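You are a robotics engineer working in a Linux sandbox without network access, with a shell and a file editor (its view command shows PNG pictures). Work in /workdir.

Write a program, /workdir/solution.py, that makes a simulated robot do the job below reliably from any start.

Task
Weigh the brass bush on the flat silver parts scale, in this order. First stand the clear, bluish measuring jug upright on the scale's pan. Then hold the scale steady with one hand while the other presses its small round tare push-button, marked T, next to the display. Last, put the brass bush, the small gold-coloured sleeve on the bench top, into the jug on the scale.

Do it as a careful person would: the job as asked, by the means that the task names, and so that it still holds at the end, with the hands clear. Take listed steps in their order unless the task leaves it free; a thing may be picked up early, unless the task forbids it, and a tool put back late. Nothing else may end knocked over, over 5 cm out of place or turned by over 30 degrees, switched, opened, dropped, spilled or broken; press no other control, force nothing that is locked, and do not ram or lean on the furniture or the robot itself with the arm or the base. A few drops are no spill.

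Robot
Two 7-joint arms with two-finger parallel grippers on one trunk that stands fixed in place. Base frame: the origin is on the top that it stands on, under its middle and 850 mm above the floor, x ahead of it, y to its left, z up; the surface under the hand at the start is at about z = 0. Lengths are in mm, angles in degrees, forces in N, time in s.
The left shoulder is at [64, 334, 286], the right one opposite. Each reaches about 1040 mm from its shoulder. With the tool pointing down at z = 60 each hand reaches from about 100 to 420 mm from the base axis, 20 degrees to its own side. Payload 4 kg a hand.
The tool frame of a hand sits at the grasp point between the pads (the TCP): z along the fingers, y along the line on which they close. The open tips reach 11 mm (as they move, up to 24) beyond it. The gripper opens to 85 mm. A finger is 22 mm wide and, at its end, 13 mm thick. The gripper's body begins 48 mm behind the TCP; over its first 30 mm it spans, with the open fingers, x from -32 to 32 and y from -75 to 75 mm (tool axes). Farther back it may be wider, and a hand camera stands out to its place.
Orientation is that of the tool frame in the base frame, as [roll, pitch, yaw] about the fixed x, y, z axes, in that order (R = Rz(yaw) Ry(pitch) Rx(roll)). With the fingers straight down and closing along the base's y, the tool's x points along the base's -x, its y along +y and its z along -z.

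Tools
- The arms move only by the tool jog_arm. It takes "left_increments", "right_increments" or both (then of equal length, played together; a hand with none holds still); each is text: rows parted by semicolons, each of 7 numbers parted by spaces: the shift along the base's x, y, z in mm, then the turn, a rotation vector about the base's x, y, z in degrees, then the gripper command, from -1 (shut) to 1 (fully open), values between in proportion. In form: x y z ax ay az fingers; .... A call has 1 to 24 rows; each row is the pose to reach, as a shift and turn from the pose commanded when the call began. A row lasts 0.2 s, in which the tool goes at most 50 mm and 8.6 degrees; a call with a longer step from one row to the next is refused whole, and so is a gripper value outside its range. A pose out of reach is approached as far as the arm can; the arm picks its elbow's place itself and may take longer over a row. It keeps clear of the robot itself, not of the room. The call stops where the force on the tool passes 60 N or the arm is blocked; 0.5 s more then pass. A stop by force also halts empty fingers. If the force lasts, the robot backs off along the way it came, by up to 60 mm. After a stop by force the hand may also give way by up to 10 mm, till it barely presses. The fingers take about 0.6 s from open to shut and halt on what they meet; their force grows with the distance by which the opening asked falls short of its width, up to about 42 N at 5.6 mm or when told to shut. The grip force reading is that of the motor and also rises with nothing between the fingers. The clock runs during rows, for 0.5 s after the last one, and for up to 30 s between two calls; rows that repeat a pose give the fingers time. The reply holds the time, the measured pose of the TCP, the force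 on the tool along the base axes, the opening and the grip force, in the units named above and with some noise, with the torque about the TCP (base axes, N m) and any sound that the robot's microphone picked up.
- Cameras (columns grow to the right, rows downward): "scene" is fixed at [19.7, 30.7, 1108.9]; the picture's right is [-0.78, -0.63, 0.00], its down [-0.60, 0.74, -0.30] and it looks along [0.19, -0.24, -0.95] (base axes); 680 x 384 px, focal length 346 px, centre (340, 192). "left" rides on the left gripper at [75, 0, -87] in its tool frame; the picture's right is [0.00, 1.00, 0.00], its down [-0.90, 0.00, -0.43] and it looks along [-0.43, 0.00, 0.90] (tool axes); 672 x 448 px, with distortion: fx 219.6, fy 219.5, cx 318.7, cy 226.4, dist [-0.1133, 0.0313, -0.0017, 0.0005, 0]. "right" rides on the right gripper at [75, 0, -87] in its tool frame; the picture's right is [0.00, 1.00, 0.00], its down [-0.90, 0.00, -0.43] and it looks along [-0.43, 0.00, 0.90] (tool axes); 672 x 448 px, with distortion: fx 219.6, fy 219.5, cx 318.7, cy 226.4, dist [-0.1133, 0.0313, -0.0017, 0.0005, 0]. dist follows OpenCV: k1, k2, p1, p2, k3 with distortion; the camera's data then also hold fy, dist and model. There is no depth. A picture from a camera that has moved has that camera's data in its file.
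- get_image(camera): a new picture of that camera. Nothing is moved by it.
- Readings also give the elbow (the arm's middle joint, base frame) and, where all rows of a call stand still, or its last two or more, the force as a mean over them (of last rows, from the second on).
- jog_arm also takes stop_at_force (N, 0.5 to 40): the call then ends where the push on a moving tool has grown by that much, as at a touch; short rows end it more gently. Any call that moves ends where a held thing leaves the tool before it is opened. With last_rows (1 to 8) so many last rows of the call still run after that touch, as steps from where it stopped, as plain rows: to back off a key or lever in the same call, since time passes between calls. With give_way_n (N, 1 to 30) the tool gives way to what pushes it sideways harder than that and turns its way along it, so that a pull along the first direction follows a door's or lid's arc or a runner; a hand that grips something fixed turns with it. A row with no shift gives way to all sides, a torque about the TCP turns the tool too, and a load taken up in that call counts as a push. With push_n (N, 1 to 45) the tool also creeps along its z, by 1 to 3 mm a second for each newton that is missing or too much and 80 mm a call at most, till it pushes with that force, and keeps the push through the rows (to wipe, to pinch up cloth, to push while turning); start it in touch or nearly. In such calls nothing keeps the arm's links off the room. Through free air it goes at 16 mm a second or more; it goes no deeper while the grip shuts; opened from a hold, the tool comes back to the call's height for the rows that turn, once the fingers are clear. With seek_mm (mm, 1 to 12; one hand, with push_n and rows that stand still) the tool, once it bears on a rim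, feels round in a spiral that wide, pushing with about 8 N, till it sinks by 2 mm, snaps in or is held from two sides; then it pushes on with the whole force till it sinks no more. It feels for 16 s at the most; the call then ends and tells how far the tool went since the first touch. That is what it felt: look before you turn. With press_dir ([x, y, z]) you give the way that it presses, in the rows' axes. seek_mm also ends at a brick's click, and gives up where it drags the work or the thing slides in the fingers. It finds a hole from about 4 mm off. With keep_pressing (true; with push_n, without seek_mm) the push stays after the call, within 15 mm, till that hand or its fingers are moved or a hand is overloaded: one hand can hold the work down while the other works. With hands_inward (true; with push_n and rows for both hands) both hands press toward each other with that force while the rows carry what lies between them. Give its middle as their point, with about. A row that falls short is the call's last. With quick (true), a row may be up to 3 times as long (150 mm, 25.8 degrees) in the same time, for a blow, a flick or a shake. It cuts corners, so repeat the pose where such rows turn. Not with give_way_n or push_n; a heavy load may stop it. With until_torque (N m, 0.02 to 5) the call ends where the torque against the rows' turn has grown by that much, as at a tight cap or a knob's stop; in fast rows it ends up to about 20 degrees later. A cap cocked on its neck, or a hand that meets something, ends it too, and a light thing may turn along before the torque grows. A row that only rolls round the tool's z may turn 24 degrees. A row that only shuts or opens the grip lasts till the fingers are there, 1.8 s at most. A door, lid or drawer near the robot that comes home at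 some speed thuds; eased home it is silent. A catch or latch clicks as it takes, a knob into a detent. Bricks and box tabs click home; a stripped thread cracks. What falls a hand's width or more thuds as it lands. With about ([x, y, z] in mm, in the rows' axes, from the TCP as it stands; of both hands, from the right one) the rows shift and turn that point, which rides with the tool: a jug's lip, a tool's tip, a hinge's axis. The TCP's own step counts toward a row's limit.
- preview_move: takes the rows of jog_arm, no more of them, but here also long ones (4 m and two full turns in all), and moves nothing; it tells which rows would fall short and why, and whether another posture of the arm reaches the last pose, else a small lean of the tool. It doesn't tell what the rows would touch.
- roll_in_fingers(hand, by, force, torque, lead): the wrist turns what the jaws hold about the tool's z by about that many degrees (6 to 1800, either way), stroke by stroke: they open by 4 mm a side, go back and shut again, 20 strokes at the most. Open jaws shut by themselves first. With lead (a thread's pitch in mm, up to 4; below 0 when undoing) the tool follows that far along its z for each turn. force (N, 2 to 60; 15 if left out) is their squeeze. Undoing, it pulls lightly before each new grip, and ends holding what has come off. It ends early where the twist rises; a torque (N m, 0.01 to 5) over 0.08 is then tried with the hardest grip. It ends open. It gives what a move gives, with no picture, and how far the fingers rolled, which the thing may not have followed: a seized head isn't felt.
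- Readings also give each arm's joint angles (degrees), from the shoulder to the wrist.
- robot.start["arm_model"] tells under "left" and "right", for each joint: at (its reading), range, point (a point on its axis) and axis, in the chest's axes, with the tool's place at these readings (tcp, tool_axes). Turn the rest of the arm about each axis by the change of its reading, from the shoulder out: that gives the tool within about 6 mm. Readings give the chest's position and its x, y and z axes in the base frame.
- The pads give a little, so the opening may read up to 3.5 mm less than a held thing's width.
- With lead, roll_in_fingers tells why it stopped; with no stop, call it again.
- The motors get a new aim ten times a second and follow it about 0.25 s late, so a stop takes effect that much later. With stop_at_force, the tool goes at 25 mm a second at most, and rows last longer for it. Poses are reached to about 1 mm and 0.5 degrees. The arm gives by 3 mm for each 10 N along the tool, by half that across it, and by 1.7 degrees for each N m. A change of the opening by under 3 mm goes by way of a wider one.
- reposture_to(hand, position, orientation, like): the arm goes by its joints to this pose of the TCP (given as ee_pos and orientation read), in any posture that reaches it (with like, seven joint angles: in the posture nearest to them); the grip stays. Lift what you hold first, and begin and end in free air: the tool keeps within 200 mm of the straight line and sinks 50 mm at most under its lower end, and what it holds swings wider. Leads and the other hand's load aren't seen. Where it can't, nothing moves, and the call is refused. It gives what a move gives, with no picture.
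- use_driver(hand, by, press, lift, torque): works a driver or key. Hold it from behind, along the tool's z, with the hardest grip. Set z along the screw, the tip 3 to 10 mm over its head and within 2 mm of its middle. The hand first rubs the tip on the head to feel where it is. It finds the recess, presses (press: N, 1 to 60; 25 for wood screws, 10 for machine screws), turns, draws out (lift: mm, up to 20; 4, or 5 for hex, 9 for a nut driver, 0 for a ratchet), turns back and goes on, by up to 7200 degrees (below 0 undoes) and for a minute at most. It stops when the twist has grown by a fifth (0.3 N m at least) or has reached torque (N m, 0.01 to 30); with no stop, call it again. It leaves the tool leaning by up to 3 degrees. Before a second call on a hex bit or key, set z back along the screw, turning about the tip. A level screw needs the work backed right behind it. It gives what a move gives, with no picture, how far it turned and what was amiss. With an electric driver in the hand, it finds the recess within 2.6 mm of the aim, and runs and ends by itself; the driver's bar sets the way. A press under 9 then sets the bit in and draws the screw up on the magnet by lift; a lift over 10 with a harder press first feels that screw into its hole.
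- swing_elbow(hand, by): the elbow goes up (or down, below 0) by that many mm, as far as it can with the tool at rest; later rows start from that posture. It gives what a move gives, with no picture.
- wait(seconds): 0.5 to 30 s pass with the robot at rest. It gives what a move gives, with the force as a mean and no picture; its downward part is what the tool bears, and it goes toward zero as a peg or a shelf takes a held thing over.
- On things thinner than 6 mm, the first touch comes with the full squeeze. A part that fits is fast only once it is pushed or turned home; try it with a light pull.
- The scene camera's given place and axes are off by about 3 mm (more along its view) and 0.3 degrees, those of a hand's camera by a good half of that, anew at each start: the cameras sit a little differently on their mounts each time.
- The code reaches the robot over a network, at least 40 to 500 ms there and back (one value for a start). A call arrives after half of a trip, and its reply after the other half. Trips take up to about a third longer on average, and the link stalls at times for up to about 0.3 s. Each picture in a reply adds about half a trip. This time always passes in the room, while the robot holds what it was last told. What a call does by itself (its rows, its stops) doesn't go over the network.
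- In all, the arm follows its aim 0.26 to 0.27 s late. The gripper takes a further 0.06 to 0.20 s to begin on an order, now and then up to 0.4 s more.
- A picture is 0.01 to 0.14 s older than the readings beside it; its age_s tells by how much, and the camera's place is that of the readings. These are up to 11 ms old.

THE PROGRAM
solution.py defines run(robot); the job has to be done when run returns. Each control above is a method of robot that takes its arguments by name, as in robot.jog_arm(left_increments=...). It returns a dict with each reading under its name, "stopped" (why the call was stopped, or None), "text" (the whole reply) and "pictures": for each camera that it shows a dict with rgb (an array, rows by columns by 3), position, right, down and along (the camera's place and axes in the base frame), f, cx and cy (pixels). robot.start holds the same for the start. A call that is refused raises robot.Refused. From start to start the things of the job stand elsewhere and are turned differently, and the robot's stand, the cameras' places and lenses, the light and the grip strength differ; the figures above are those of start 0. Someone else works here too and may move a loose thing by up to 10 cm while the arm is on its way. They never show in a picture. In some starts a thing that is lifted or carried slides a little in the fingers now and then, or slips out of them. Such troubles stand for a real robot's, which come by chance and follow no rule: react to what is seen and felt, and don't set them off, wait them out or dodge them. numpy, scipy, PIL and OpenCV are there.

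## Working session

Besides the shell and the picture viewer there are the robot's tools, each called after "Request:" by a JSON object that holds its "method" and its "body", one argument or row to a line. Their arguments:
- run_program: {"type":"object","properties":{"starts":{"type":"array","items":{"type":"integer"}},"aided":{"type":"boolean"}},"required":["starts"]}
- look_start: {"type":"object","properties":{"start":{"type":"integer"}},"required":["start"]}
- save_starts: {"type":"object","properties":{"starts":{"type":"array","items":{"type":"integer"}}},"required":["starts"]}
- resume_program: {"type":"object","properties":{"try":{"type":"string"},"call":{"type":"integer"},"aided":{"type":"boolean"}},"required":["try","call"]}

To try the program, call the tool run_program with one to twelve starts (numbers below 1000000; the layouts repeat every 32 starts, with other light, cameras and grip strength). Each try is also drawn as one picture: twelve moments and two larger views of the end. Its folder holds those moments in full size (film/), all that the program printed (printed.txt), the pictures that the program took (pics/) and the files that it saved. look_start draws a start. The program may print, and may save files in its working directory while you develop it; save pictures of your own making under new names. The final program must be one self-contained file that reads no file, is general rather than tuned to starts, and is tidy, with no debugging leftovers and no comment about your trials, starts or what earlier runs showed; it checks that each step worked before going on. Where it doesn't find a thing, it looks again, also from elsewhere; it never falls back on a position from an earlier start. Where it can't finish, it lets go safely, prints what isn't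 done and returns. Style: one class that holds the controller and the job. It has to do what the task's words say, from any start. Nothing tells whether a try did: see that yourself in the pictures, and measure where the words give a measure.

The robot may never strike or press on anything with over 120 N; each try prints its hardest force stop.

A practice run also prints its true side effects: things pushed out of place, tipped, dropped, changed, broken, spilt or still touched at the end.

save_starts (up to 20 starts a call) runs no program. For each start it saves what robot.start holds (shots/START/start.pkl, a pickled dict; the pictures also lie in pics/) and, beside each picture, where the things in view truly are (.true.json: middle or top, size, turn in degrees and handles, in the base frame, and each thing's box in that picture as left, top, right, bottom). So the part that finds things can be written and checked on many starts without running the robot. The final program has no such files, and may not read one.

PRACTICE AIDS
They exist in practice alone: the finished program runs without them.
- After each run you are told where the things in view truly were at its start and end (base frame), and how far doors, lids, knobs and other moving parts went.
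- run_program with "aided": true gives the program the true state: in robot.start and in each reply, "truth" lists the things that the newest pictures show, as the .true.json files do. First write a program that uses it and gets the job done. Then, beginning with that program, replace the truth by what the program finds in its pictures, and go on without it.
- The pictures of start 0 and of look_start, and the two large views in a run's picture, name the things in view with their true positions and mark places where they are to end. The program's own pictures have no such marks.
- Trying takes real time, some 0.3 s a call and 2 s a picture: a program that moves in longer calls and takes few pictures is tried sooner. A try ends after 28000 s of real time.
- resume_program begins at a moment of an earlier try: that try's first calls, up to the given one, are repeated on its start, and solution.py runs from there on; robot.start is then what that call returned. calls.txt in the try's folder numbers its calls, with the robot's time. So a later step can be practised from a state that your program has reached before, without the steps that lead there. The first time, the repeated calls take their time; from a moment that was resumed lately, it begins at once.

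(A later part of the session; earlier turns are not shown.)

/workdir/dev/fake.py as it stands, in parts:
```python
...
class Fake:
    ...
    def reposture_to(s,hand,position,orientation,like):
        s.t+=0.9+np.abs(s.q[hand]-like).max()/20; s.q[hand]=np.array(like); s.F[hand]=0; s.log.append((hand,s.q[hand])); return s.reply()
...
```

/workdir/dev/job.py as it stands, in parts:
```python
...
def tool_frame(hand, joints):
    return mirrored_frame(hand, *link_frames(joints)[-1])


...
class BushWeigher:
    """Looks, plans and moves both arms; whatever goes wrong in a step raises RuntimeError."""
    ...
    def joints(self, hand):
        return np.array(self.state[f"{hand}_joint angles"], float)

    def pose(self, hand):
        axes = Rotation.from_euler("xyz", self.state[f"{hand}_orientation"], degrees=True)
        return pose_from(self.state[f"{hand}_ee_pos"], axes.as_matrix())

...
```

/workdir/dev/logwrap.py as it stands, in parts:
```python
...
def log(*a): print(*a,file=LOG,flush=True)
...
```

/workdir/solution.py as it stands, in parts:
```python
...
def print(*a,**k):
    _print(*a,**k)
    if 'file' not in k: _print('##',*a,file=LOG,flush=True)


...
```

```bash
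cd /workdir && cat > dev/lg.sh <<'E'
#!/bin/bash
grep -v " pic \|MIND\|spot \['jug'\]" /workdir/runs/$1/log.txt | sed "s/'scale': [^]]*\], //; s/'jug': [^]]*\], //; s/spot \[[^]]*\]/spot/; s/{'[a-z]* hand out of reach, approached as far as the arm can'//; s/it found no way there; nothing moved//; s/\([0-9]\.[0-9]\)[0-9]*/\1/g" | cut -c1-175
E
chmod +x dev/lg.sh; dev/lg.sh 054_start3082 | head -90; cat dev/o4.txt
```

```text
   spot ['scene', 'left', 'right'] False {'bush': [118, 300, 0, 0]} lost ['jug']
4 t180 rep l [346 462 397] q [-17 0 8 90 0 90 -22] dq=8 F [0 0 0] w 0.0  
5 t182 rep r [135 217 329] q [46 31 -61 81 37 66 149] dq=0 F [0 1 0] w 0.0  
6 t184 rep r [297 7 322] q [37 12 -31 93 16 72 131] dq=2 F [-1 0 0] w 0.0  
7 t186 rep r [303 -233 333] q [21 -6 0 108 0 79 114] dq=0 F [0 0 1] w 0.0  
## lookout right scale+jug+bush
10 t190 jog r [303 -233 333] q [21 -6 0 108 0 79 114] F [0 0 0] w 62.3  
11 t192 rep l [346 462 397] q [-17 0 8 90 0 90 -22] dq=8 F [0 0 0] w 0.0  
12 t197 rep r [328 44 355] q [42 22 0 73 -18 89 17] dq=0 F [0 1 0] w 62.3  
13 t203 rep r [167 280 311] q [64 50 2 38 -37 100 -78] dq=1 F [0 0 0] w 62.3  
17 reposture_to REFUSED  {'hand': 'right', 'position': [129.1, 297.5, 90.9], 'orientation': [179.9, 36.0, -12.0], 'like': [67.1, 60.1, -2.2e-16, 59.0, -37.2, 72.6, -63.8]}
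## Setback: a move was refused: .
   spot ['scene', 'left', 'right'] True {'bush': [115, 297, 0, 0]} lost []
21 t212 rep l [346 462 397] q [-17 0 8 90 0 90 -22] dq=8 F [1 0 -1] w 0.0  
25 t216 rep r [131 294 91] q [52 65 -37 59 -3 66 -82] dq=2 F [-1 1 0] w 62.3  
   spot ['right'] True {'bush': [115, 296, 0, 0]} lost []
27 t219 jog r [132 293 69] q [52 67 -36 60 -3 64 -81] F [0 0 0] w 62.3  
   spot ['right'] True {'bush': [114, 298, 0, 0]} lost []
29 t222 jog r [131 294 31] q [53 70 -36 60 -2 61 -79] F [0 1 0] w 62.3  
   spot ['right'] True {'bush': [115, 298, 0, 0]} lost []
31 t224 jog r [130 294 32] q [53 70 -36 60 -3 61 -79] F [-1 0 3] w 32.1  
      truth brass bush [119.0, 297.0, 20.0] 169.0 90
32 t225 jog r [148 290 43] q [52 69 -36 59 -3 63 -78] F [1 0 2] w 32.1  
      truth brass bush [134.0, 293.0, 20.0] 171.0 91
## 32 MOVED brass bush [119.0, 297.0, 20.0] [134.0, 293.0, 20.0] 2.0
33 t227 jog r [146 290 76] q [52 67 -36 58 -4 66 -80] F [0 0 0] w 0.0 STOP stopped in row 3 (right hand): the held thing left the tool; the commanded pose is now the 
      truth brass bush [126.0, 304.0, 18.0] -56.0 100
## Setback: the bush slipped out of the right hand.
34 t228 jog r [147 290 92] q [52 65 -36 58 -4 68 -80] F [0 0 0] w 0.0  
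   spot ['scene', 'left', 'right'] True {'bush': [110, 309, 0, 0]} lost []
38 t236 jog r [147 290 92] q [52 65 -36 58 -4 68 -80] F [1 0 0] w 62.4  
39 t238 rep l [346 462 397] q [-17 0 8 90 0 90 -22] dq=8 F [1 0 0] w 0.0  
40 reposture_to REFUSED  {'hand': 'right', 'position': [126.7, 303.7, 90.9], 'orientation': [179.9, 36.0, -18.0], 'like': [51.2, 64.5, -39.2, 62.4, -1.2, 59.9, -88.1]}
## Setback: a move was refused: .
   spot ['scene', 'left', 'right'] True {'bush': [110, 312, 0, 0]} lost []
44 t246 rep l [346 462 397] q [-17 0 8 90 0 90 -22] dq=8 F [1 0 0] w 0.0  
45 t248 rep r [193 286 312] q [54 58 -35 28 -7 102 -89] dq=1 F [0 0 0] w 62.4  
46 t251 rep r [150 273 364] q [66 51 -3 26 -31 109 -83] dq=1 F [0 -1 1] w 62.4  
47 t254 rep r [163 289 310] q [76 50 38 44 -63 104 -74] dq=4 F [0 0 0] w 62.4  
51 reposture_to REFUSED  {'hand': 'right', 'position': [126.0, 306.7, 90.9], 'orientation': [180.0, 36.0, -18.0], 'like': [84.5, 62.8, 39.8, 63.7, -70.6, 84.6, -54.9]}
## Setback: a move was refused: .
   spot ['scene', 'left', 'right'] True {'bush': [116, 311, 0, 0]} lost []
55 t266 rep l [346 462 397] q [-17 0 8 90 0 90 -22] dq=8 F [0 -1 0] w 0.0  
56 t269 rep r [609 191 613] q [65 36 55 31 -31 65 -30] dq=2 F [1 0 0] w 62.4  
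57 t272 rep r [568 -153 1126] q [54 21 70 20 3 24 13] dq=3 F [0 0 0] w 62.4  
58 t275 rep r [869 -85 837] q [31 45 34 18 36 21 37] dq=1 F [0 0 0] w 62.4  
59 t278 rep r [1064 -286 466] q [7 69 -2 15 69 18 60] dq=4 F [1 0 0] w 62.4  
60 t281 rep r [873 227 493] q [31 63 15 25 82 -23 76] dq=1 F [0 0 0] w 62.4  
61 t284 rep r [473 426 377] q [54 57 26 35 100 -64 91] dq=1 F [0 0 0] w 62.4  
62 t287 rep r [164 289 311] q [77 50 41 44 115 -105 106] dq=1 F [0 0 0] w 62.4  
66 t291 rep r [126 307 90] q [84 62 37 64 111 -83 124] dq=2 F [1 0 0] w 62.4  
   spot ['right'] True {'bush': [114, 311, 0, 0]} lost []
68 t294 jog r [126 307 69] q [83 64 36 64 111 -82 126] F [0 0 -1] w 62.4  
   spot ['right'] True {'bush': [110, 311, 0, 0]} lost []
70 t295 jog r [126 307 70] q [83 64 36 64 111 -82 126] F [-1 0 0] w 62.4  : "row 1 (row 1: the arm would meet the robot's body; short by 5.0 mm and 0.0 degrees)"}
## Setback: the right hand fell short of its aim.
71 t296 jog r [126 307 84] q [83 63 37 64 111 -83 125] F [0 0 0] w 62.4  : "row 2 (row 2: the arm would meet the robot's body; short by 7.0 mm and 0.0 degrees)"}
72 t297 jog r [126 307 85] q [83 63 37 64 111 -83 125] F [0 0 1] w 62.4  : "row 1 (row 1: the arm would meet the robot's body; short by 6.0 mm and 0.0 degrees)"}
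   spot ['scene', 'left', 'right'] True {'bush': [113, 311, 0, 0]} lost []
76 t307 rep l [346 462 397] q [-17 0 8 90 0 90 -22] dq=8 F [0 0 0] w 0.0  
77 t309 rep r [165 296 324] q [80 51 42 34 124 -106 98] dq=2 F [0 0 0] w 62.4  
78 t312 rep r [337 277 744] q [54 32 46 25 84 -86 100] dq=2 F [0 0 1] w 62.4  
79 t315 rep r [260 -20 1130] q [29 14 54 16 41 -67 102] dq=2 F [0 0 0] w 62.4  
80 reposture_to REFUSED  {'hand': 'right', 'position': [482.7, -40.8, 1175.5], 'orientation': [1.0, 28.0, 58.4], 'like': [37.6, 23.9, 42.0, 20.4, 19.6, -25.4, 101.1]}
## Setback: a move was refused: .
   spot ['scene', 'left', 'right'] False {'bush': [113, 311, 0, 0]} lost []
84 t323 rep l [346 462 397] q [-17 0 8 90 0 90 -22] dq=8 F [0 0 0] w 0.0  
85 reposture_to REFUSED  {'hand': 'right', 'position': [483.1, -40.2, 1175.1], 'orientation': [1.0, 28.1, 58.4], 'like': [37.7, 23.9, 42.0, 20.5, 19.7, -25.4, 101.1]}
## Setback: a move was refused: .
   spot ['scene', 'left', 'right'] False {'bush': [113, 311, 0, 0]} lost []
89 t332 rep l [346 462 397] q [-17 0 8 90 0 90 -22] dq=8 F [1 0 0] w 0.0  
90 reposture_to REFUSED  {'hand': 'right', 'position': [483.1, -40.2, 1175.1], 'orientation': [1.0, 28.1, 58.4], 'like': [37.7, 23.9, 42.0, 20.5, 19.7, -25.4, 101.1]}
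## Setback: a move was refused: .
   spot ['scene', 'left', 'right'] False {'bush': [113, 311, 0, 0]} lost []
94 t340 rep l [346 462 397] q [-17 0 8 90 0 90 -22] dq=8 F [0 0 1] w 0.0  
95 reposture_to REFUSED  {'hand': 'right', 'position': [483.1, -40.2, 1175.1], 'orientation': [1.0, 28.1, 58.4], 'like': [37.7, 23.9, 42.0, 20.5, 19.7, -25.4, 101.1]}
## Setback: a move was refused: .
   spot ['scene', 'left', 'right'] False {'bush': [113, 311, 0, 0]} lost []
99 t349 rep l [346 462 397] q [-17 0 8 90 0 90 -22] dq=8 F [0 0 1] w 0.0  
100 reposture_to REFUSED  {'hand': 'right', 'position': [483.1, -40.2, 1175.1], 'orientation': [1.0, 28.1, 58.4], 'like': [37.7, 23.9, 42.0, 20.5, 19.7, -25.4, 101.1]}
## Setback: a move was refused: .
   spot ['scene', 'left', 'right'] False {'bush': [113, 311, 0, 0]} lost []
104 t357 rep l [346 462 397] q [-17 0 8 90 0 90 -22] dq=8 F [1 0 0] w 0.0  
105 reposture_to REFUSED  {'hand': 'right', 'position': [483.1, -40.2, 1175.1], 'orientation': [1.0, 28.1, 58.4], 'like': [37.7, 23.9, 42.0, 20.5, 19.7, -25.4, 101.1]}
## Setback: a move was refused: .
106 t358 rep l [346 462 397] q [-17 0 8 90 0 90 -22] dq=8 F [0 0 -1] w 0.0  
107 reposture_to REFUSED  {'hand': 'right', 'position': [544.5, -414.8, 1152.7], 'orientation': [22.4, 30.6, 33.2], 'like': [11.0, 9.4, 35.8, 40.9, 27.2, -14.8, 102.5]}
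## Setback: a move was refused: .
108 t360 rep l [346 462 397] q [-17 0 8 90 0 90 -22] dq=8 F [1 1 0] w 0.0  
109 reposture_to REFUSED  {'hand': 'right', 'position': [544.5, -414.8, 1152.7], 'orientation': [22.4, 30.6, 33.2], 'like': [11.0, 9.4, 35.8, 40.9, 27.2, -14.8, 102.5]}
col done 62 of 64 gaps [-43, -28, 5, 8, 22, 40, 42, 45, 47, 56]
3 col [  80. -269.    0.] [-145.  117.] (227, 'orange blank', 'go') Setback: no hand can take the bush to the jug. Setback: no hand can ta 
4 col [  96. -276.    0.] [-90. 190.] (227, 'orange blank', 'go') Setback: no hand can take the bush to the jug. Setback: no hand can ta 
17 col [  52. -397.    0.] [-83. 322.] (-28, 'orange blank', 'jog') Done.  bush:r 50,14,-12 | c40 | put:r -10,16,112
26 col [  62. -388.    0.] [-112.  332.] (-43, 'orange blank', 'jog') Done.  bush:r 50,14,-21 | c30 | put:r -0,14,106
trunk done 49 of 64 gaps [-9, -5, -2, 9, 11, 19, 25, 64, 64, 68]
0 trunk [ 71. -43.   0.] [   4. -126.] (248, 'orange blank', 'go') Setback: no hand can take the bush to the jug. Setback: no hand can ta 
0 trunk [ 71. -23.   0.] [ -16. -129.] (248, 'orange blank', 'go') Setback: no hand can take the bush to the jug. Setback: no hand can ta 
4 trunk [ 54. -70.   0.] [104. 110.] (227, 'orange blank', 'go') Setback: no hand can take the bush to the jug. Setback: no hand can ta 
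5 trunk [73. -3.  0.] [ 138. -176.] (249, 'orange blank', 'go') Setback: no hand can take the bush to the jug. Setback: no hand can ta 
9 trunk [ 72. -30.   0.] [ -15. -142.] (246, 'tray', 'go') Setback: no hand can take the bush to the jug. Setback: no hand can ta 
10 trunk [75.  7.  0.] [ 128. -174.] (249, 'orange blank', 'go') Setback: no hand can take the bush to the jug. Setback: no hand can ta 
11 trunk [78. 37.  0.] [ -44. -181.] (248, 'orange blank', 'go') Setback: no hand can take the bush to the jug. Setback: no hand can ta 
14 trunk [72. -1.  0.] [175.  82.] (227, 'orange blank', 'go') Setback: no hand can take the bush to the jug. Setback: no hand can ta 
16 trunk [77. -0.  0.] [-127.  -41.] (246, 'tray', 'go') Setback: no hand can take the bush to the jug. Setback: no hand can ta 
17 trunk [ 49. -55.   0.] [169.  91.] (210, 'orange blank', 'go') Setback: no hand can take the bush to the jug. Setback: no hand can ta 
18 trunk [ 40. -60.   0.] [  4. 163.] (227, 'orange blank', 'go') Setback: no hand can take the bush to the jug. Setback: no hand can ta 
21 trunk [75. 10.  0.] [-100.  -70.] (248, 'orange blank', 'go') Setback: no hand can take the bush to the jug. Setback: no hand can ta 
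24 trunk [68. 30.  0.] [130. -80.] (248, 'orange blank', 'go') Setback: no hand can take the bush to the jug. Setback: no hand can ta 
27 trunk [73. -2.  0.] [215. 157.] (227, 'orange blank', 'go') Setback: no hand can take the bush to the jug. Setback: no hand can ta 
28 trunk [ 56. -53.   0.] [363. 322.] (-5, 'steel parts dish', 'jog') Done.  bush:l -36,42,-8 | c63 | put:l 0,26,112
29 trunk [ 1. 75.  0.] [265. 250.] (-9, 'steel parts dish', 'jog') Done.  bush:r -12,45,-10 | c54 | put:r -0,12,101
29 trunk [ 6. 87.  0.] [277. 244.] (-2, 'steel parts dish', 'jog') Done.  bush:r 0,34,2 | c36 | put:r -0,12,101
31 trunk [ 66. -51.   0.] [ 37. 162.] (265, 'orange blank', 'go') Setback: no hand can take the bush to the jug. Setback: no hand can ta 
scale done 62 of 64 gaps [-25, 25, 41, 42, 55, 58, 59, 62, 73, 91]
2 scale [ 213. -457.    0.] [103. -10.] (256, 'steel parts dish', 'jog') Setback: the arms have no free way. Done.  bush:r 50,3,29 | c33 | put:r 0,16,110
6 scale [375. 329.   0.] [ 32. 128.] (-25, 'rubber stamp', 'jog') Done.  bush:l -36,47,-4 | c22 | put:l -20,12,100
9 scale [ 89. -26.   0.] [ -24. -128.] (246, 'tray', 'go') Setback: no hand can take the bush to the jug. Setback: no hand can ta 
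14 scale [  80. -254.    0.] [-74. 127.] (227, 'orange blank', 'go') Setback: no hand can take the bush to the jug. Setback: no hand can ta 
17 scale [103. -95.   0.] [103.  79.] (132, 'rubber stamp', 'jog') Setback: the arms have no free way. Done.  bush:l 50,4,-10 | c70 | put:l -0,31,112
jug done 50 of 64 gaps [23, 35, 36, 45, 46, 47, 57, 65, 67, 68]
0 jug [278. -87.  18.] [ 8. 86.] (248, 'orange blank', 'go') Setback: no hand can take the bush to the jug. Setback: no hand can ta 
1 jug [ 161. -652.   18.] [-27.  84.] (294, 'spray degreaser', 'go') Setback: no hand can take the bush to the jug. Setback: no hand can ta 
1 jug [ 168. -549.   18.] [72. 54.] (294, 'spray degreaser', 'go') Setback: no hand can take the bush to the jug. Setback: no hand can ta 
2 jug [ 190. -568.   18.] [37. 83.] (294, 'spray degreaser', 'go') Setback: no hand can take the bush to the jug. Setback: no hand can ta 
4 jug [138. -61.  18.] [65. 35.] (227, 'orange blank', 'go') Setback: no hand can take the bush to the jug. Setback: no hand can ta 
8 jug [115. -87.  18.] [-66.  -6.] (244, 'tray', 'go') Setback: no hand can take the bush to the jug. Setback: no hand can ta 
9 jug [ 288. -119.   18.] [ 7. 90.] (246, 'tray', 'go') Setback: no hand can take the bush to the jug. Setback: no hand can ta 
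13 jug [295.  30.  18.] [54. 62.] (253, 'orange blank', 'go') Setback: no hand can take the bush to the jug. Setback: no hand can ta 
18 jug [108. -75.  18.] [-4. 94.] (227, 'orange blank', 'go') Setback: no hand can take the bush to the jug. Setback: no hand can ta 
21 jug [128.  25.  18.] [-74. -23.] (248, 'orange blank', 'go') Setback: no hand can take the bush to the jug. Setback: no hand can ta 
25 jug [  84. -546.   18.] [22. 95.] (294, 'spray degreaser', 'go') Setback: no hand can take the bush to the jug. Setback: no hand can ta 
25 jug [ 169. -497.   18.] [73. 11.] (207, 'orange blank', 'jog') Setback: the arms have no free way. Done.  bush:r 50,7,-3 | cinf | put:r 10,16,110
26 jug [171. -91.  18.] [59. 66.] (227, 'orange blank', 'go') Setback: no hand can take the bush to the jug. Setback: no hand can ta 
27 jug [ 209. -127.   18.] [57. 60.] (227, 'orange blank', 'go') Setback: no hand can take the bush to the jug. Setback: no hand can ta 
31 jug [152. -56.  18.] [50. 77.] (265, 'orange blank', 'go') Setback: no hand can take the bush to the jug. Setback: no hand can ta 
```

```bash
cd /workdir && grep -c "refused" runs/*/printed.txt | grep -v ":0"; cat runs/*/printed.txt | grep Setback | sed 's/left\|right/X/' | cut -c1-80 | sort | uniq -c | sort -rn; cat > dev/probe2.py <<'E'


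def run(robot):
    w=BushWeigher(robot); hand='right'
    q0=w.joints(hand); print(q0,w.pose(hand))
    def go(q):
        p,R=tool_frame(hand,np.array(q,float)); o=Rotation.from_matrix(R).as_euler('xyz',degrees=True)
        try:
            w.state=robot.reposture_to(hand=hand,position=p.tolist(),orientation=o.tolist(),like=list(map(float,q))); print('ok',np.round(q),p.round(),w.joints(hand).round()); return True
        except robot.Refused as e: print('no',np.round(q),p.round(),e); return False
    goal=np.array([37.6,23.9,42.0,20.4,19.6,-25.4,101.1])
    for q in (goal,(q0+goal)/2,q0+(goal-q0)/5,q0+[0,10,0,0,0,0,0],q0+[0,0,0,20,0,0,0],q0+[-20,0,0,0,0,0,0],q0+[0,0,0,0,0,20,0],goal+[0,10,0,20,0,0,0],goal+[0,20,0,0,0,0,0]):
        if go(q): go(q0)
E
cat dev/job.py dev/probe2.py > solution.py; grep -n "" runs/054_start3082/calls.txt | sed -n 160,172p
```

```text
runs/017_start158/printed.txt:1
runs/049_start3082/printed.txt:9
runs/052_start3082/printed.txt:3
runs/053_start3082/printed.txt:8
runs/054_start3082/printed.txt:14
     56 Setback: the bush slipped out of the X hand.
     35 Setback: the jug is not where it was seen before.
     35 Setback: a move was refused: it found no way there; nothing moved.
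     24 Setback: injected slip.
     14 Setback: the bush is not where it was seen before.
     13 Setback: the jug has X the middle of the pan.
     12 Setback: the jug is not in sight.
     12 Setback: the jug has slid down in the fingers.
     10 Setback: the fingers met something on the way down to the bush.
      9 Setback: the bush cannot be found.
      9 Setback: the X hand fell short of its aim.
      9 Setback: no hand can take the bush to the jug.
      6 Setback: the jug slipped out of the X hand.
      6 Setback: the fingers missed the jug.
      6 Setback: the fingers missed the bush.
      5 Setback: the bush sits badly between the fingers.
      3 Setback: the fingers met something on the way down to the jug.
      2 Setback: the tare button did not click.
      2 Setback: the scale is not held.
      2 Setback: the jug cannot be set on the pan.
      2 Setback: the arms have no free way.
      1 Setback: the scale is not where it was seen before.
      1 Setback: the jug met something on its way.
      1 Setback: the jug cannot be found.
      1 Setback: the bush is not in sight.
      1 Setback: the X hand cannot get there with its load.
160:160 297.8 s get_image
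161:161 298.1 s get_image
162:162 306.7 s reposture_to
163:163 308.9 s reposture_to
164:164 311.8 s reposture_to
165:165 314.8 s reposture_to
166:166 315.1 s get_image
167:167 315.4 s get_image
168:168 315.8 s get_image
169:169 323.2 s reposture_to
170:170 323.5 s get_image
171:171 323.8 s get_image
172:172 324.1 s get_image
```

Request:
{"method": "resume_program", "body": {
  "try": "054_start3082",
  "call": 165
}}

```text
start 3082: the program ran to its end; ended at 347 s after 17 calls; force stops 0; side effects: none; picture: runs/055_start3082/film.png
truly, at the start (base frame, mm): measuring jug middle [244.0, -67.0, 73.0], turned -134.0 degrees; parts scale pan top [267.0, 135.0, 18.0], turned -90.0 degrees; parts scale middle [249.0, 135.0, 9.0], turned -90.0 degrees; parts scale tare button middle [163.0, 80.0, 19.0], slid to -0.0 (shut 0.0, open 2.0); brass bush middle [102.0, 239.0, 16.0], turned -175.0 degrees; jug top [254.0, -56.0, 4.0], turned -134.0 degrees; spray degreaser trigger middle [657.0, 114.0, 225.0], turned to -0.0 degrees (shut 0.0, open 20.0); spray degreaser middle [670.0, 80.0, 135.0], turned -70.0 degrees; rubber stamp middle [530.0, 100.0, 39.0], turned -90.0 degrees; steel parts dish middle [460.0, -120.0, 21.0], turned -90.0 degrees; nut middle [615.0, -92.0, 18.0], turned -121.0 degrees; wing nut middle [634.0, -68.0, 24.0], turned -157.0 degrees; orange blank middle [330.0, 560.0, 69.0], turned 30.0 degrees; red plug gauge middle [540.0, 440.0, 64.0], turned -90.0 degrees; washer middle [622.0, -123.0, 15.0], turned 128.0 degrees; bolt middle [648.0, -98.0, 23.0], turned 90.0 degrees
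truly, at the end (base frame, mm): measuring jug middle [273.0, 125.0, 91.0], turned -63.0 degrees; parts scale pan top [267.0, 135.0, 18.0], turned -90.0 degrees; parts scale middle [249.0, 135.0, 9.0], turned -90.0 degrees; parts scale tare button middle [163.0, 80.0, 19.0], slid to -0.0 (shut 0.0, open 2.0); jug top [266.0, 138.0, 22.0], turned -63.0 degrees; orange blank middle [330.0, 560.0, 69.0], turned 30.0 degrees; green plug gauge middle [520.0, 540.0, 64.0], turned -90.0 degrees; red plug gauge middle [540.0, 440.0, 64.0], turned -90.0 degrees; inspection card middle [430.0, 300.0, 1.0], turned -90.0 degrees
truly, parts that move: parts scale tare button slides from 0 (shut) to 2 (open) mm: -0 at the start, -0 to -0 on the way, -0 at the end; spray degreaser trigger turns from 0 (shut) to 20 (open) degrees: -0 at the start, -0 to -0 on the way, -0 at the end
[ 29.3  13.9  54.2  16.3  40.9 -67.  102. ] [ 259.8         -19.4        1130.9        -140.24108463   55.09871955
 -154.04904261]
no [ 38.  24.  42.  20.  20. -25. 101.] [ 482.  -42. 1176.] it found no way there; nothing moved
ok [ 33.  19.  48.  18.  30. -46. 102.] [ 344.  -41. 1189.] [ 33.  19.  47.  18.  30. -46. 102.]
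ok [ 29.  14.  54.  16.  41. -67. 102.] [ 259.  -20. 1131.] [ 29.  14.  54.  16.  42. -67. 102.]
ok [ 31.  16.  52.  17.  37. -59. 102.] [ 285.  -28. 1161.] [ 29.  16.  50.  15.  36. -58. 101.]
ok [ 29.  14.  54.  16.  41. -67. 102.] [ 259.  -20. 1131.] [ 29.  14.  53.  16.  42. -67. 102.]
ok [ 29.  24.  54.  16.  41. -67. 102.] [ 382.   50. 1062.] [ 29.  24.  52.  17.  43. -67. 102.]
ok [ 29.  14.  54.  16.  41. -67. 102.] [ 259.  -20. 1131.] [ 29.  14.  52.  16.  43. -67. 102.]
ok [ 29.  14.  54.  36.  41. -67. 102.] [ 409.  -92. 1108.] [ 28.  13.  51.  36.  43. -67. 102.]
ok [ 29.  14.  54.  16.  41. -67. 102.] [ 259.  -20. 1131.] [ 29.  13.  50.  17.  44. -67. 102.]
ok [  9.  14.  54.  16.  41. -67. 102.] [ 353. -106. 1131.] [  8.  14.  53.  16.  41. -67. 102.]
ok [ 29.  14.  54.  16.  41. -67. 102.] [ 259.  -20. 1131.] [ 28.  14.  49.  16.  44. -66. 102.]
ok [ 29.  14.  54.  16.  41. -47. 102.] [ 319.  -74. 1201.] [ 28.  14.  50.  17.  44. -47. 103.]
ok [ 29.  14.  54.  16.  41. -67. 102.] [ 259.  -20. 1131.] [ 27.  14.  49.  15.  44. -66. 102.]
ok [ 38.  34.  42.  40.  20. -25. 101.] [748.  -6. 936.] [ 37.  34.  41.  40.  20. -25. 102.]
ok [ 29.  14.  54.  16.  41. -67. 102.] [ 259.  -20. 1131.] [ 30.  13.  51.  18.  45. -67. 103.]
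ok [ 38.  44.  42.  20.  20. -25. 101.] [699. 125. 948.] [ 38.  44.  40.  21.  20. -25. 102.]
ok [ 29.  14.  54.  16.  41. -67. 102.] [ 259.  -20. 1131.] [ 29.  14.  53.  16.  42. -67. 102.]
```

```bash
cd /workdir && ls && cat build.sh && wc -l src/* && diff -r src src_v5 | head -300
```

```text
build.sh
dev
inj.sh
mk7.sh
pics
runs
shots
solution.py
src
src_v1
src_v2
src_v3
src_v4
src_v5
start0
#!/bin/bash
cd /workdir; touch src/d_vision.py
cat src/a_head.py src/b_kin.py src/c_things.py src/d_vision.py src/e_job.py > dev/job.py
case $1 in
 aided) cat dev/job.py dev/logwrap.py dev/stub.py > solution.py;;
 log) cat dev/job.py dev/logwrap.py dev/logrun.py > solution.py;;
 final) cp dev/job.py solution.py;;
esac
   14 src/a_head.py
  227 src/b_kin.py
  104 src/c_things.py
  349 src/d_vision.py
  840 src/e_job.py
 1534 total
diff -r src/b_kin.py src_v5/b_kin.py
43c43
< COLUMN_BALLS = np.vstack([ball_chain((60, 330, 35), (60, 330, 200), 57, 28),
---
> COLUMN_BALLS = np.vstack([ball_chain((60, 330, 20), (60, 330, 200), 54, 46),
diff -r src/c_things.py src_v5/c_things.py
23c23
< BUSH_HEIGHT, BUSH_SLEEVE, BUSH_FLANGE, BUSH_GRIP_HEIGHT = 32.0, 15.0, 20.0, 31.0
---
> BUSH_HEIGHT, BUSH_SLEEVE, BUSH_FLANGE = 32.0, 15.0, 20.0
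63,69d62
< def scale_gaps(balls, scale):
<     """Level distance to the scale from each ball that reaches below its top."""
<     beyond = np.abs(within_thing(scale, balls[..., :3])[..., :2]) - SCALE_HALF + SCALE_CORNER
<     gap = np.linalg.norm(np.maximum(beyond, 0), axis=-1) - SCALE_CORNER - balls[..., 3]
<     return np.where(balls[..., 2] - balls[..., 3] < SCALE_TOP, gap, np.inf)
< 
< 
80,86d72
< 
< 
< def bush_pose(bush, grasp):
<     """Tool poses that grip the bush; a grasp is yaw, lean and how far a leaning hand stays back."""
<     yaw, lean, setback = grasp
<     behind = heading(yaw) * np.expand_dims(setback * np.sin(np.radians(lean)), -1)
<     return make_pose(bush[:3] + BUSH_GRIP_HEIGHT * UP - behind, yaw, 0.0, lean)
diff -r src/e_job.py src_v5/e_job.py
12c12
<     BUSH_DEPTH, DROP_HOVER, LOOKOUT_HEIGHT = 54.0, 112.0, 420.0
---
>     BUSH_GRIP_HEIGHT, BUSH_DEPTH, DROP_HOVER, LOOKOUT_HEIGHT = 31.0, 54.0, 112.0, 420.0
20a21
>         self.poor_grips = []
513c514
<         """Set the load down about where it was taken from or, if it is not to go back, right here."""
---
>         """Set the load down where it was taken from or, if it is not to go back, where it is."""
518,519c519
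<             aside = np.vstack([np.zeros(3), 40 * heading(np.arange(0, 360, 45))])
<             self.carry(hand, load["from"] + np.c_[aside, 0 * aside], 58.0, 60 * aside.any(-1))
---
>             self.carry(hand, load["from"][None], 58.0, 0.0)
684a685,687
>     def bush_pose(self, place, yaw, lean):
>         return make_pose(place[:3] + self.BUSH_GRIP_HEIGHT * UP, yaw, 0.0, lean)
> 
701,706d703
<     def failed_yaws(self, place):
<         """The yaws with which a hand has had a mishap right at this place."""
<         poses = (pose_from(*tool_frame(hand, joints))
<                  for hand in HANDS for joints in self.failed_postures[hand])
<         return [pose[3] for pose in poses if np.linalg.norm(pose[:3] - place[:3]) < 70]
< 
708,721c705,707
<         """The hand for the bush, its posture above it, and the grip as a function of its place.
< 
<         Where the bush lies against something, the fingertips may take it from further back.
<         """
<         bush, tool, best = self.places["bush"], hand_balls(self.BUSH_OPENING), (np.inf, None)
<         grasps = np.hstack([combinations(range(0, 360, 15), range(-48, 49, 12), [10]),
<                             combinations(range(0, 360, 6), (-36, 50), (20, 29))])
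<         yaws, leans, setbacks = grasps
<         grips = bush_pose(bush, grasps)
<         gap = scale_gaps(placed(tool, grips[:, :3], pose_axes(grips)), self.places["scale"]).min(-1)
<         grip_cost = 0.2 * np.abs(leans) + (leans / 9) ** 2 + (setbacks / 5) ** 2
<         grip_cost += 50 * shortfall(gap, 12)
<         for yaw in self.failed_yaws(bush):
<             grip_cost += 30 * np.cos(np.radians(yaws - yaw)) ** 4
---
>         """The hand for the bush, its posture above it, and the grip as a function of its place."""
>         yaws, leans = combinations(range(0, 360, 15), range(-48, 49, 12))
>         grips = self.bush_pose(self.places["bush"], yaws, leans)
722a709
>         tool, best = hand_balls(self.BUSH_OPENING), (np.inf, None)
729c716,717
<             cost += grip_cost + (onward + drop_cost).min()
---
>             cost += 0.2 * np.abs(leans) + (leans / 9) ** 2 + (onward + drop_cost).min()
>             cost += sum(30 * np.cos(np.radians(yaws - yaw)) ** 4 for yaw in self.poor_grips)
731c719,720
<                 best = cost.min(), (hand, joints[cost.argmin(), 0], grasps[:, cost.argmin()])
---
>                 k = cost.argmin()
>                 best = cost[k], (hand, joints[k, 0], yaws[k], leans[k])
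734,735c723,724
<         hand, above, grasp = best[1]
<         return hand, above, lambda place: bush_pose(place, grasp)
---
>         hand, above, yaw, lean = best[1]
>         return hand, above, lambda place: self.bush_pose(place, yaw, lean)
742,743c731,732
<         place = self.load[hand]["place"]
<         if self.width(hand) > BUSH_SLEEVE + BUSH_FLANGE and len(self.failed_yaws(place)) < 3:
---
>         if self.width(hand) > BUSH_SLEEVE + BUSH_FLANGE and len(self.poor_grips) < 3:
>             self.poor_grips.append(self.pose(hand)[3])
746,750c735,737
<             raise self.mishap(hand, "the bush sits badly between the fingers")
<         drawn_back = self.pose(hand)  # Away from what the bush may lie against.
<         drawn_back[:2] += drawn_back[:2] - place[:2]
<         for height in (10.0, 45.0):
<             self.shift(hand, raised(drawn_back, height), speed=70)
---
>             raise RuntimeError("the bush sits badly between the fingers")
>         self.poor_grips.clear()
>         self.rise(hand, 45.0)
```

```bash
cd /workdir && cat src/a_head.py src/b_kin.py src/c_things.py
```

```text
"""Weigh the brass bush: jug onto the scale, tare while holding the scale, bush into the jug.

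Lengths are in mm, angles in degrees and forces in N, all in the robot's base frame.
"""
import itertools

import cv2
import numpy as np
from scipy import ndimage, optimize
from scipy.spatial.transform import Rotation

HANDS = ("left", "right")
CAMERAS = ("scene", *HANDS)
UP = np.array([0.0, 0.0, 1.0])

# ---------------------------------------------------------------- the robot's shape
# The left arm, stretched upward; the right arm is its mirror image.
MIRROR = {"left": np.array([1.0, 1.0, 1.0]), "right": np.array([1.0, -1.0, 1.0])}
SHOULDER = np.array([60.0, 330.0, 285.7])
ROBOT_FEET = np.array([SHOULDER, np.zeros(3), SHOULDER * MIRROR["right"]])
JOINT_STEPS = np.array([[0, 0, 0], [0, 0, 0], [0, 11.8, 210.4], [0, 0, 210.4],
                        [0, -12.8, 208.4], [0, 0, 105.9], [0, -0.3, 309.5]])
UPPER_ARM, FOREARM, WRIST_TO_TCP = 420.8, 314.3, 309.5
JOINT_LOW = np.array([-175.0, -126, -175, 2, -175, -117, -175])
JOINT_HIGH = np.array([175.0, 126, 175, 145, 175, 117, 175])
TIP_REACH, TIP_HALF_WIDTH, KNUCKLE_SETBACK, FULL_OPENING = 24.0, 11.0, 27.0, 85.0
TIP_HALF_EDGE, HAND_CAMERA = 10.0, np.array([75.0, 0.0, -87.0])

# Balls that cover an arm: link, then x, y, z and radius in that link's frame.
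ARM_BALLS = np.array([
    [1, 0, 18, 85, 56], [1, 0, 12, 150, 52], [2, 0, 0, 0, 52], [2, 0, 0, 65, 52],
    [2, 0, 8, 135, 56], [2, 0, 18, 210, 56], [2, 0, -34, 210, 56],
    [3, 0, -34, 75, 46], [3, 0, -20, 145, 44], [4, 0, 0, 0, 42], [4, 0, -8, 55, 44],
    [4, 0, 18, 106, 46], [4, 0, -18, 106, 46], [5, 0, 10, 55, 44], [5, 0, 0, 105, 43]])
UPPER_ARM_BALLS = 7
# Balls that cover the gripper's body and its cameras, in the tool frame.
PALM_BALLS = np.array([
    [0, 0, -170, 44], [50, 24, -182, 33], [50, -24, -182, 33], [0, 0, -128, 43],
    [-38, 0, -135, 22], [0, 0, -90, 42], [0, 44, -78, 27], [0, -44, -78, 27], [78, 0, -94, 25]])
KNUCKLE_BALLS = np.array([[0, 66, -45, 14], [0, -66, -45, 14], [0, 62, -65, 16], [0, -62, -65, 16]])
BODY_BALLS = len(ARM_BALLS) + len(PALM_BALLS)

ARM_STYLES = np.array(list(itertools.product((0, -15, 15, -35, 35), (1, -1), (1, -1))))
PARKED = np.array([-25.0, 0, 0, 90, 0, 90, 0])


def ball_chain(start, end, radius, spacing=None):
    """Balls (x, y, z, radius) along a line."""
    count = int(np.linalg.norm(np.subtract(end, start)) / (spacing or radius)) + 2
    return np.c_[np.linspace(start, end, count), np.full(count, radius)]


TRUNK_BALLS = np.vstack(
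    [[[0, 0, 15, 60], [-135, 0, 830, 95]],
     ball_chain((45, 0, 85), (-100, 0, 95), 44, 36),
     ball_chain((-10, 0, 120), (-155, 0, 740), 24, 28)])
COLUMN_BALLS = np.vstack([ball_chain((60, 330, 35), (60, 330, 200), 57, 28),
                          [[60, 352, 280, 58], [60, 310, 280, 58]]])


def mirrored(hand, balls):
    return balls * np.append(MIRROR[hand], 1.0)


def hand_balls(opening):
    """Balls that cover the gripper at this opening, in the tool frame."""
    half, ahead = opening / 2, TIP_REACH - 13 * (opening / FULL_OPENING) ** 3
    fingers = [[0, side * y, z, r] for side in (1, -1) for y, z, r in (
        (half + 4, ahead - 13, 13), (half + 8, ahead - 34, 17), (half + 18, ahead - 55, 21),
        (38 + half / 2, -52, 19), (half / 2 + 6, -48, 23))]
    return np.vstack([PALM_BALLS, fingers])


# ---------------------------------------------------------------- geometry and kinematics
def turn(axis, degrees):
    """Rotation matrices about the coordinate axis 0, 1 or 2."""
    angle = np.radians(degrees)
    i, j = (axis + 1) % 3, (axis + 2) % 3
    matrix = np.zeros(np.shape(angle) + (3, 3))
    matrix[..., axis, axis] = 1
    matrix[..., i, i] = matrix[..., j, j] = np.cos(angle)
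    matrix[..., j, i] = np.sin(angle)
    matrix[..., i, j] = -matrix[..., j, i]
    return matrix


def apply(matrix, vector):
    return np.einsum("...ij,...j->...i", matrix, vector)


def unit(vector):
    return vector / np.maximum(np.linalg.norm(vector, axis=-1, keepdims=True), 1e-9)


def wrap(degrees):
    return (degrees + 180.0) % 360.0 - 180.0


def heading(degrees):
    """Level unit vectors."""
    return turn(2, degrees)[..., 0]


def bearing(vector):
    return np.degrees(np.arctan2(vector[..., 1], vector[..., 0]))


def make_pose(position, yaw, tilt=0.0, lean=0.0):
    """Tool poses as x, y, z, yaw, tilt, lean.

    The fingers point down with the hand's camera toward yaw; lean swings them toward that
    side, tilt swings them along the line on which they close.
    """
    position = np.asarray(position, float)
    return np.stack(np.broadcast_arrays(*np.moveaxis(position, -1, 0), yaw, tilt, lean), -1)


def pose_axes(pose):
    return (turn(2, pose[..., 3]) @ turn(0, pose[..., 4]) @ turn(1, -pose[..., 5])
            @ np.diag([1.0, -1.0, -1.0]))


def pose_from(position, axes):
    yaw, tilt, lean = Rotation.from_matrix(axes * [1, -1, -1]).as_euler("ZXY", degrees=True).T
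    return make_pose(position, yaw, tilt, -lean)


def raised(pose, height):
    return pose + np.multiply.outer(height, [0, 0, 1.0, 0, 0, 0])


def placed(balls, position, axes):
    """Balls given in a frame, for one or many poses of that frame."""
    centres = balls[:, :3] @ np.swapaxes(axes, -1, -2) + np.asarray(position)[..., None, :]
    radii = np.broadcast_to(balls[:, 3:], centres.shape[:-1] + (1,))
    return np.concatenate([centres, radii], -1)


def gaps(balls, others):
    """Distance from each ball to the nearest of the others."""
    centres, targets = balls[..., :3], np.swapaxes(others[..., :3], -1, -2)
    squared = ((centres ** 2).sum(-1)[..., None] - 2 * centres @ targets
               + (targets ** 2).sum(-2)[..., None, :])
    return (np.sqrt(np.maximum(squared, 0)) - others[..., None, :, 3]).min(-1) - balls[..., 3]


def link_frames(joints):
    """Origins and axes of the left arm's links; the last is the tool frame."""
    angles = joints * [-1, 1, 1, 1, 1, 1, 1] + [0, 0, 0, 0, 0, 0, 180]
    origin, axes, frames = SHOULDER, np.eye(3), []
    for k, step in enumerate(JOINT_STEPS):
        origin = origin + axes @ step
        axes = axes @ turn(1 if k % 2 else 2, angles[..., k])
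        frames.append((origin, axes))
    return frames


def mirrored_frame(hand, position, axes):
    return position * MIRROR[hand], axes * np.outer(MIRROR[hand], MIRROR[hand])


def tool_frame(hand, joints):
    return mirrored_frame(hand, *link_frames(joints)[-1])


def arm_balls(hand, joints, tool):
    """Balls that cover the moving arm, followed by the given balls of the tool frame."""
    frames = link_frames(joints)
    parts = [placed(ARM_BALLS[ARM_BALLS[:, 0] == k, 1:], *frames[k]) for k in range(1, 6)]
    parts.append(placed(mirrored(hand, tool), *frames[6]))
    return mirrored(hand, np.concatenate(parts, -2))


def zyz_angles(matrix, sign):
    """Angles a, b, c of Rz(a) Ry(b) Rz(c), with b of the given sign."""
    first = np.arctan2(sign * matrix[..., 1, 2], sign * matrix[..., 0, 2])
    last = np.arctan2(sign * matrix[..., 2, 1], -sign * matrix[..., 2, 0])
    return np.degrees([first, sign * np.arccos(np.clip(matrix[..., 2, 2], -1, 1)), last])


def solve_arm(hand, pose, style):
    """Joint angles for tool poses, NaN where there are none.

    A style is the elbow's swing from its highest place and the signs of joints 2 and 6.
    """
    position, axes = mirrored_frame(hand, pose[..., :3], pose_axes(pose))
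    swing, shoulder_sign, wrist_sign = np.moveaxis(np.asarray(style, float), -1, 0)
    swing = np.radians(swing)[..., None]
    wrist = position - WRIST_TO_TCP * axes[..., 2] - SHOULDER
    for _ in range(3):
        span = np.linalg.norm(wrist, axis=-1)
        cosine = (span ** 2 - UPPER_ARM ** 2 - FOREARM ** 2) / (2 * UPPER_ARM * FOREARM)
        bend = np.arccos(np.clip(cosine, -1, 1))
        lift = np.arctan2(FOREARM * np.sin(bend), UPPER_ARM + FOREARM * np.cos(bend))[..., None]
        along = unit(wrist)
        side = unit(np.cross(UP, along))
        outward = np.cos(swing) * np.cross(along, side) + np.sin(swing) * side
        upper = np.cos(lift) * along + np.sin(lift) * outward
        hinge = np.cross(outward, along)
        elbow_axes = np.stack([np.cross(hinge, upper), hinge, upper], -1)
        q1, q2, q3 = zyz_angles(elbow_axes, shoulder_sign)
        q4 = np.broadcast_to(np.degrees(bend), q1.shape)
        rest = np.swapaxes(elbow_axes @ turn(1, q4), -1, -2) @ axes @ turn(2, 180.0)
        joints = np.stack([-q1, q2, q3, q4, *zyz_angles(rest, wrist_sign)], -1)
        miss = position - link_frames(joints)[-1][0]
        wrist = wrist + miss
    return np.where(np.linalg.norm(miss, axis=-1, keepdims=True) < 4.0, joints, np.nan)


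def nudge_arm(hand, pose, joints):
    """Joint angles for tool poses, found near the given ones; NaN where there are none."""
    position, axes = mirrored_frame(hand, pose[..., :3], pose_axes(pose))
    for _ in range(7):
        frames = link_frames(joints)
        tcp, facing = frames[-1]
        spins = [frame[..., 1 if k % 2 else 2] * (1 if k else -1)
                 for k, (_, frame) in enumerate(frames)]
        jacobian = np.stack([np.concatenate([np.cross(spin, tcp - origin), 300 * spin], -1)
                             for spin, (origin, _) in zip(spins, frames)], -1)
        miss = np.concatenate([position - tcp, 150 * np.cross(facing, axes, axis=-2).sum(-1)], -1)
        transposed = np.swapaxes(jacobian, -1, -2)
        step = transposed @ np.linalg.solve(jacobian @ transposed + 100 * np.eye(6), miss[..., None])
        joints = joints + np.clip(np.degrees(step[..., 0]), -20, 20)
    return np.where(np.linalg.norm(miss, axis=-1, keepdims=True) < 2.0, joints, np.nan)


def joint_path(corners, step=3.0):
    """Closely spaced postures on straight lines through the given ones."""
    return np.vstack([np.linspace(a, b, int(np.abs(b - a).max() / step) + 2)
                      for a, b in zip(corners[:-1], corners[1:])])


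def combinations(*values):
    """All combinations of the given values, as one array for each."""
    return np.array(list(itertools.product(*values)), float).T


def joint_room(joints):
    """Degrees left to the nearest joint limit."""
    room = np.minimum(joints - JOINT_LOW, JOINT_HIGH - joints).min(-1)
    return np.nan_to_num(room, nan=-1.0)


# ---------------------------------------------------------------- the things of the job
# A thing's place is x, y, z of the middle of its foot and its yaw.
SCALE_HALF, SCALE_CORNER, SCALE_TOP = np.array([85.0, 110.0]), 18.0, 18.0
PAN = np.array([0.0, 18.0, SCALE_TOP])
BUTTON, BUTTON_RADIUS = np.array([54.7, -86.2, 21.0]), 9.0
DISPLAY, DISPLAY_HALF = np.array([0.0, -86.0, SCALE_TOP]), np.array([30.0, 12.0])
# A hold must stay off the pan, or its force is tared too: beside the display or on the rear rim.
HOLD_SPOTS = np.array([[-62, -87, SCALE_TOP], *([x, 104, SCALE_TOP] for x in (-52, 0, 52))])

# The jug's yaw points along its handle; the spout is opposite.
JUG_HEIGHT, JUG_RIM, JUG_FOOT, JUG_SPOUT = 145.0, 60.0, 49.0, 72.0
JUG_WEIGHT, PINCH_DEPTH = 1.6, 33.0
JUG_SLOPE = np.degrees(np.arctan((JUG_RIM - JUG_FOOT) / JUG_HEIGHT))
JUG_BALLS = np.array(
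    [[*(JUG_FOOT + z / 13 - 25) * heading(angle)[:2], z, 29]
     for z in (22, 70, 120) for angle in range(0, 360, 60)]
    + [[-52, 0, 130, 22], [80, 0, 118, 22], [93, 0, 85, 18], [93, 0, 50, 18]])
HANDLE_LINE = np.array([[x, 0.0, z] for x, z in (
    (68, 125), (76, 125), (84, 124), (92, 120), (96, 108), (96, 92), (96, 76), (95, 58))])

BUSH_HEIGHT, BUSH_SLEEVE, BUSH_FLANGE, BUSH_GRIP_HEIGHT = 32.0, 15.0, 20.0, 31.0
# Cones with about the bush's silhouette: height of the foot, radius there and at the top, length.
BUSH_STANDING, BUSH_LYING = (0.0, BUSH_FLANGE, BUSH_SLEEVE, BUSH_HEIGHT), (13.0, 17.0, 17.0, 10.0)

# Upright cones that enclose a thing: x, y, top, radius there and taper, in its own frame.
POSTS = {"jug": np.array([[0, 0, JUG_HEIGHT, 61, 0.075], [74, 0, 134, 13, 0], [92, 0, 132, 13, 0],
                          [-58, 0, JUG_HEIGHT, 15, 0.3]]),
         "bush": np.array([[0, 0, BUSH_HEIGHT, BUSH_FLANGE, 0]])}
HELD_BALLS = {"jug": JUG_BALLS, "bush": np.array([[0, 0, BUSH_HEIGHT / 2, 25.0]])}
FOOTPRINTS = {"scale": 130.0, "jug": 100.0, "bush": 35.0}

# Cells of the space over the bench, up to the height that other things on it may have.
CLUTTER_TOP, CELL = 290.0, 20.0
CELLS = np.stack(np.mgrid[-400:900:CELL, -1000:1000:CELL, 30:CLUTTER_TOP:CELL], -1)
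SEARCH_POINTS = np.array([[250, -180, 0], [250, 180, 0], [220, -560, 0], [220, 560, 0],
                          [500, -250, 0], [500, 250, 0], [-100, -560, 0], [-100, 560, 0]], float)


def on_thing(place, offset):
    """Base-frame points from points in a thing's own frame."""
    return place[..., :3] + apply(turn(2, place[..., 3]), np.asarray(offset, float))


def within_thing(place, point):
    """Points in a thing's own frame from base-frame points."""
    return (point - place[:3]) @ turn(2, place[3])


def apart(a, b):
    """Level distance between places or points."""
    return np.linalg.norm(a[..., :2] - b[..., :2], axis=-1)


def post_gaps(balls, posts):
    """Distance from each ball to the nearest upright cone."""
    above = balls[..., None, 2] - posts[:, 2]
    aside = apart(balls[..., None, :], posts) - posts[:, 3] - posts[:, 4] * np.minimum(above, 0)
    return np.hypot(np.maximum(aside, 0), np.maximum(above, 0)).min(-1) - balls[..., 3]


def scale_gaps(balls, scale):
    """Level distance to the scale from each ball that reaches below its top."""
    beyond = np.abs(within_thing(scale, balls[..., :3])[..., :2]) - SCALE_HALF + SCALE_CORNER
    gap = np.linalg.norm(np.maximum(beyond, 0), axis=-1) - SCALE_CORNER - balls[..., 3]
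    return np.where(balls[..., 2] - balls[..., 3] < SCALE_TOP, gap, np.inf)


def pinch_pose(jug, grasp):
    """Tool poses that pinch the jug's wall; a grasp is angle from the handle, side and lean.

    The pinch is as deep as the palm allows, so that the pads keep a sliding jug upright.
    """
    angle, side, lean = grasp
    outward = jug[..., 3] + angle
    depth = np.expand_dims(PINCH_DEPTH - (lean / 7) ** 2, -1)
    wall = (JUG_RIM - 2 - depth / 13) * heading(outward) + (JUG_HEIGHT - depth) * UP
    return make_pose(jug[..., :3] + wall, outward + 90 * side, JUG_SLOPE * side, lean)


def bush_pose(bush, grasp):
    """Tool poses that grip the bush; a grasp is yaw, lean and how far a leaning hand stays back."""
    yaw, lean, setback = grasp
    behind = heading(yaw) * np.expand_dims(setback * np.sin(np.radians(lean)), -1)
    return make_pose(bush[:3] + BUSH_GRIP_HEIGHT * UP - behind, yaw, 0.0, lean)


def touch_pose(point, yaw, lean):
    """Tool poses that put the lowest edge of the shut fingertips on a point."""
    pose = make_pose(point, yaw, 0.0, lean)
    edge = np.stack(np.broadcast_arrays(-TIP_HALF_WIDTH * np.sign(lean), 0.0, TIP_REACH), -1)
    pose[..., :3] -= apply(pose_axes(pose), edge)
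    return pose


def shortfall(value, enough):
    """0 where a value is large enough, rising to 1 as it falls to zero."""
    return np.maximum(1 - value / enough, 0) ** 2


def ranked(cost):
    """Indices of the finite costs, cheapest first."""
    return np.argsort(cost)[:np.isfinite(cost).sum()]
```

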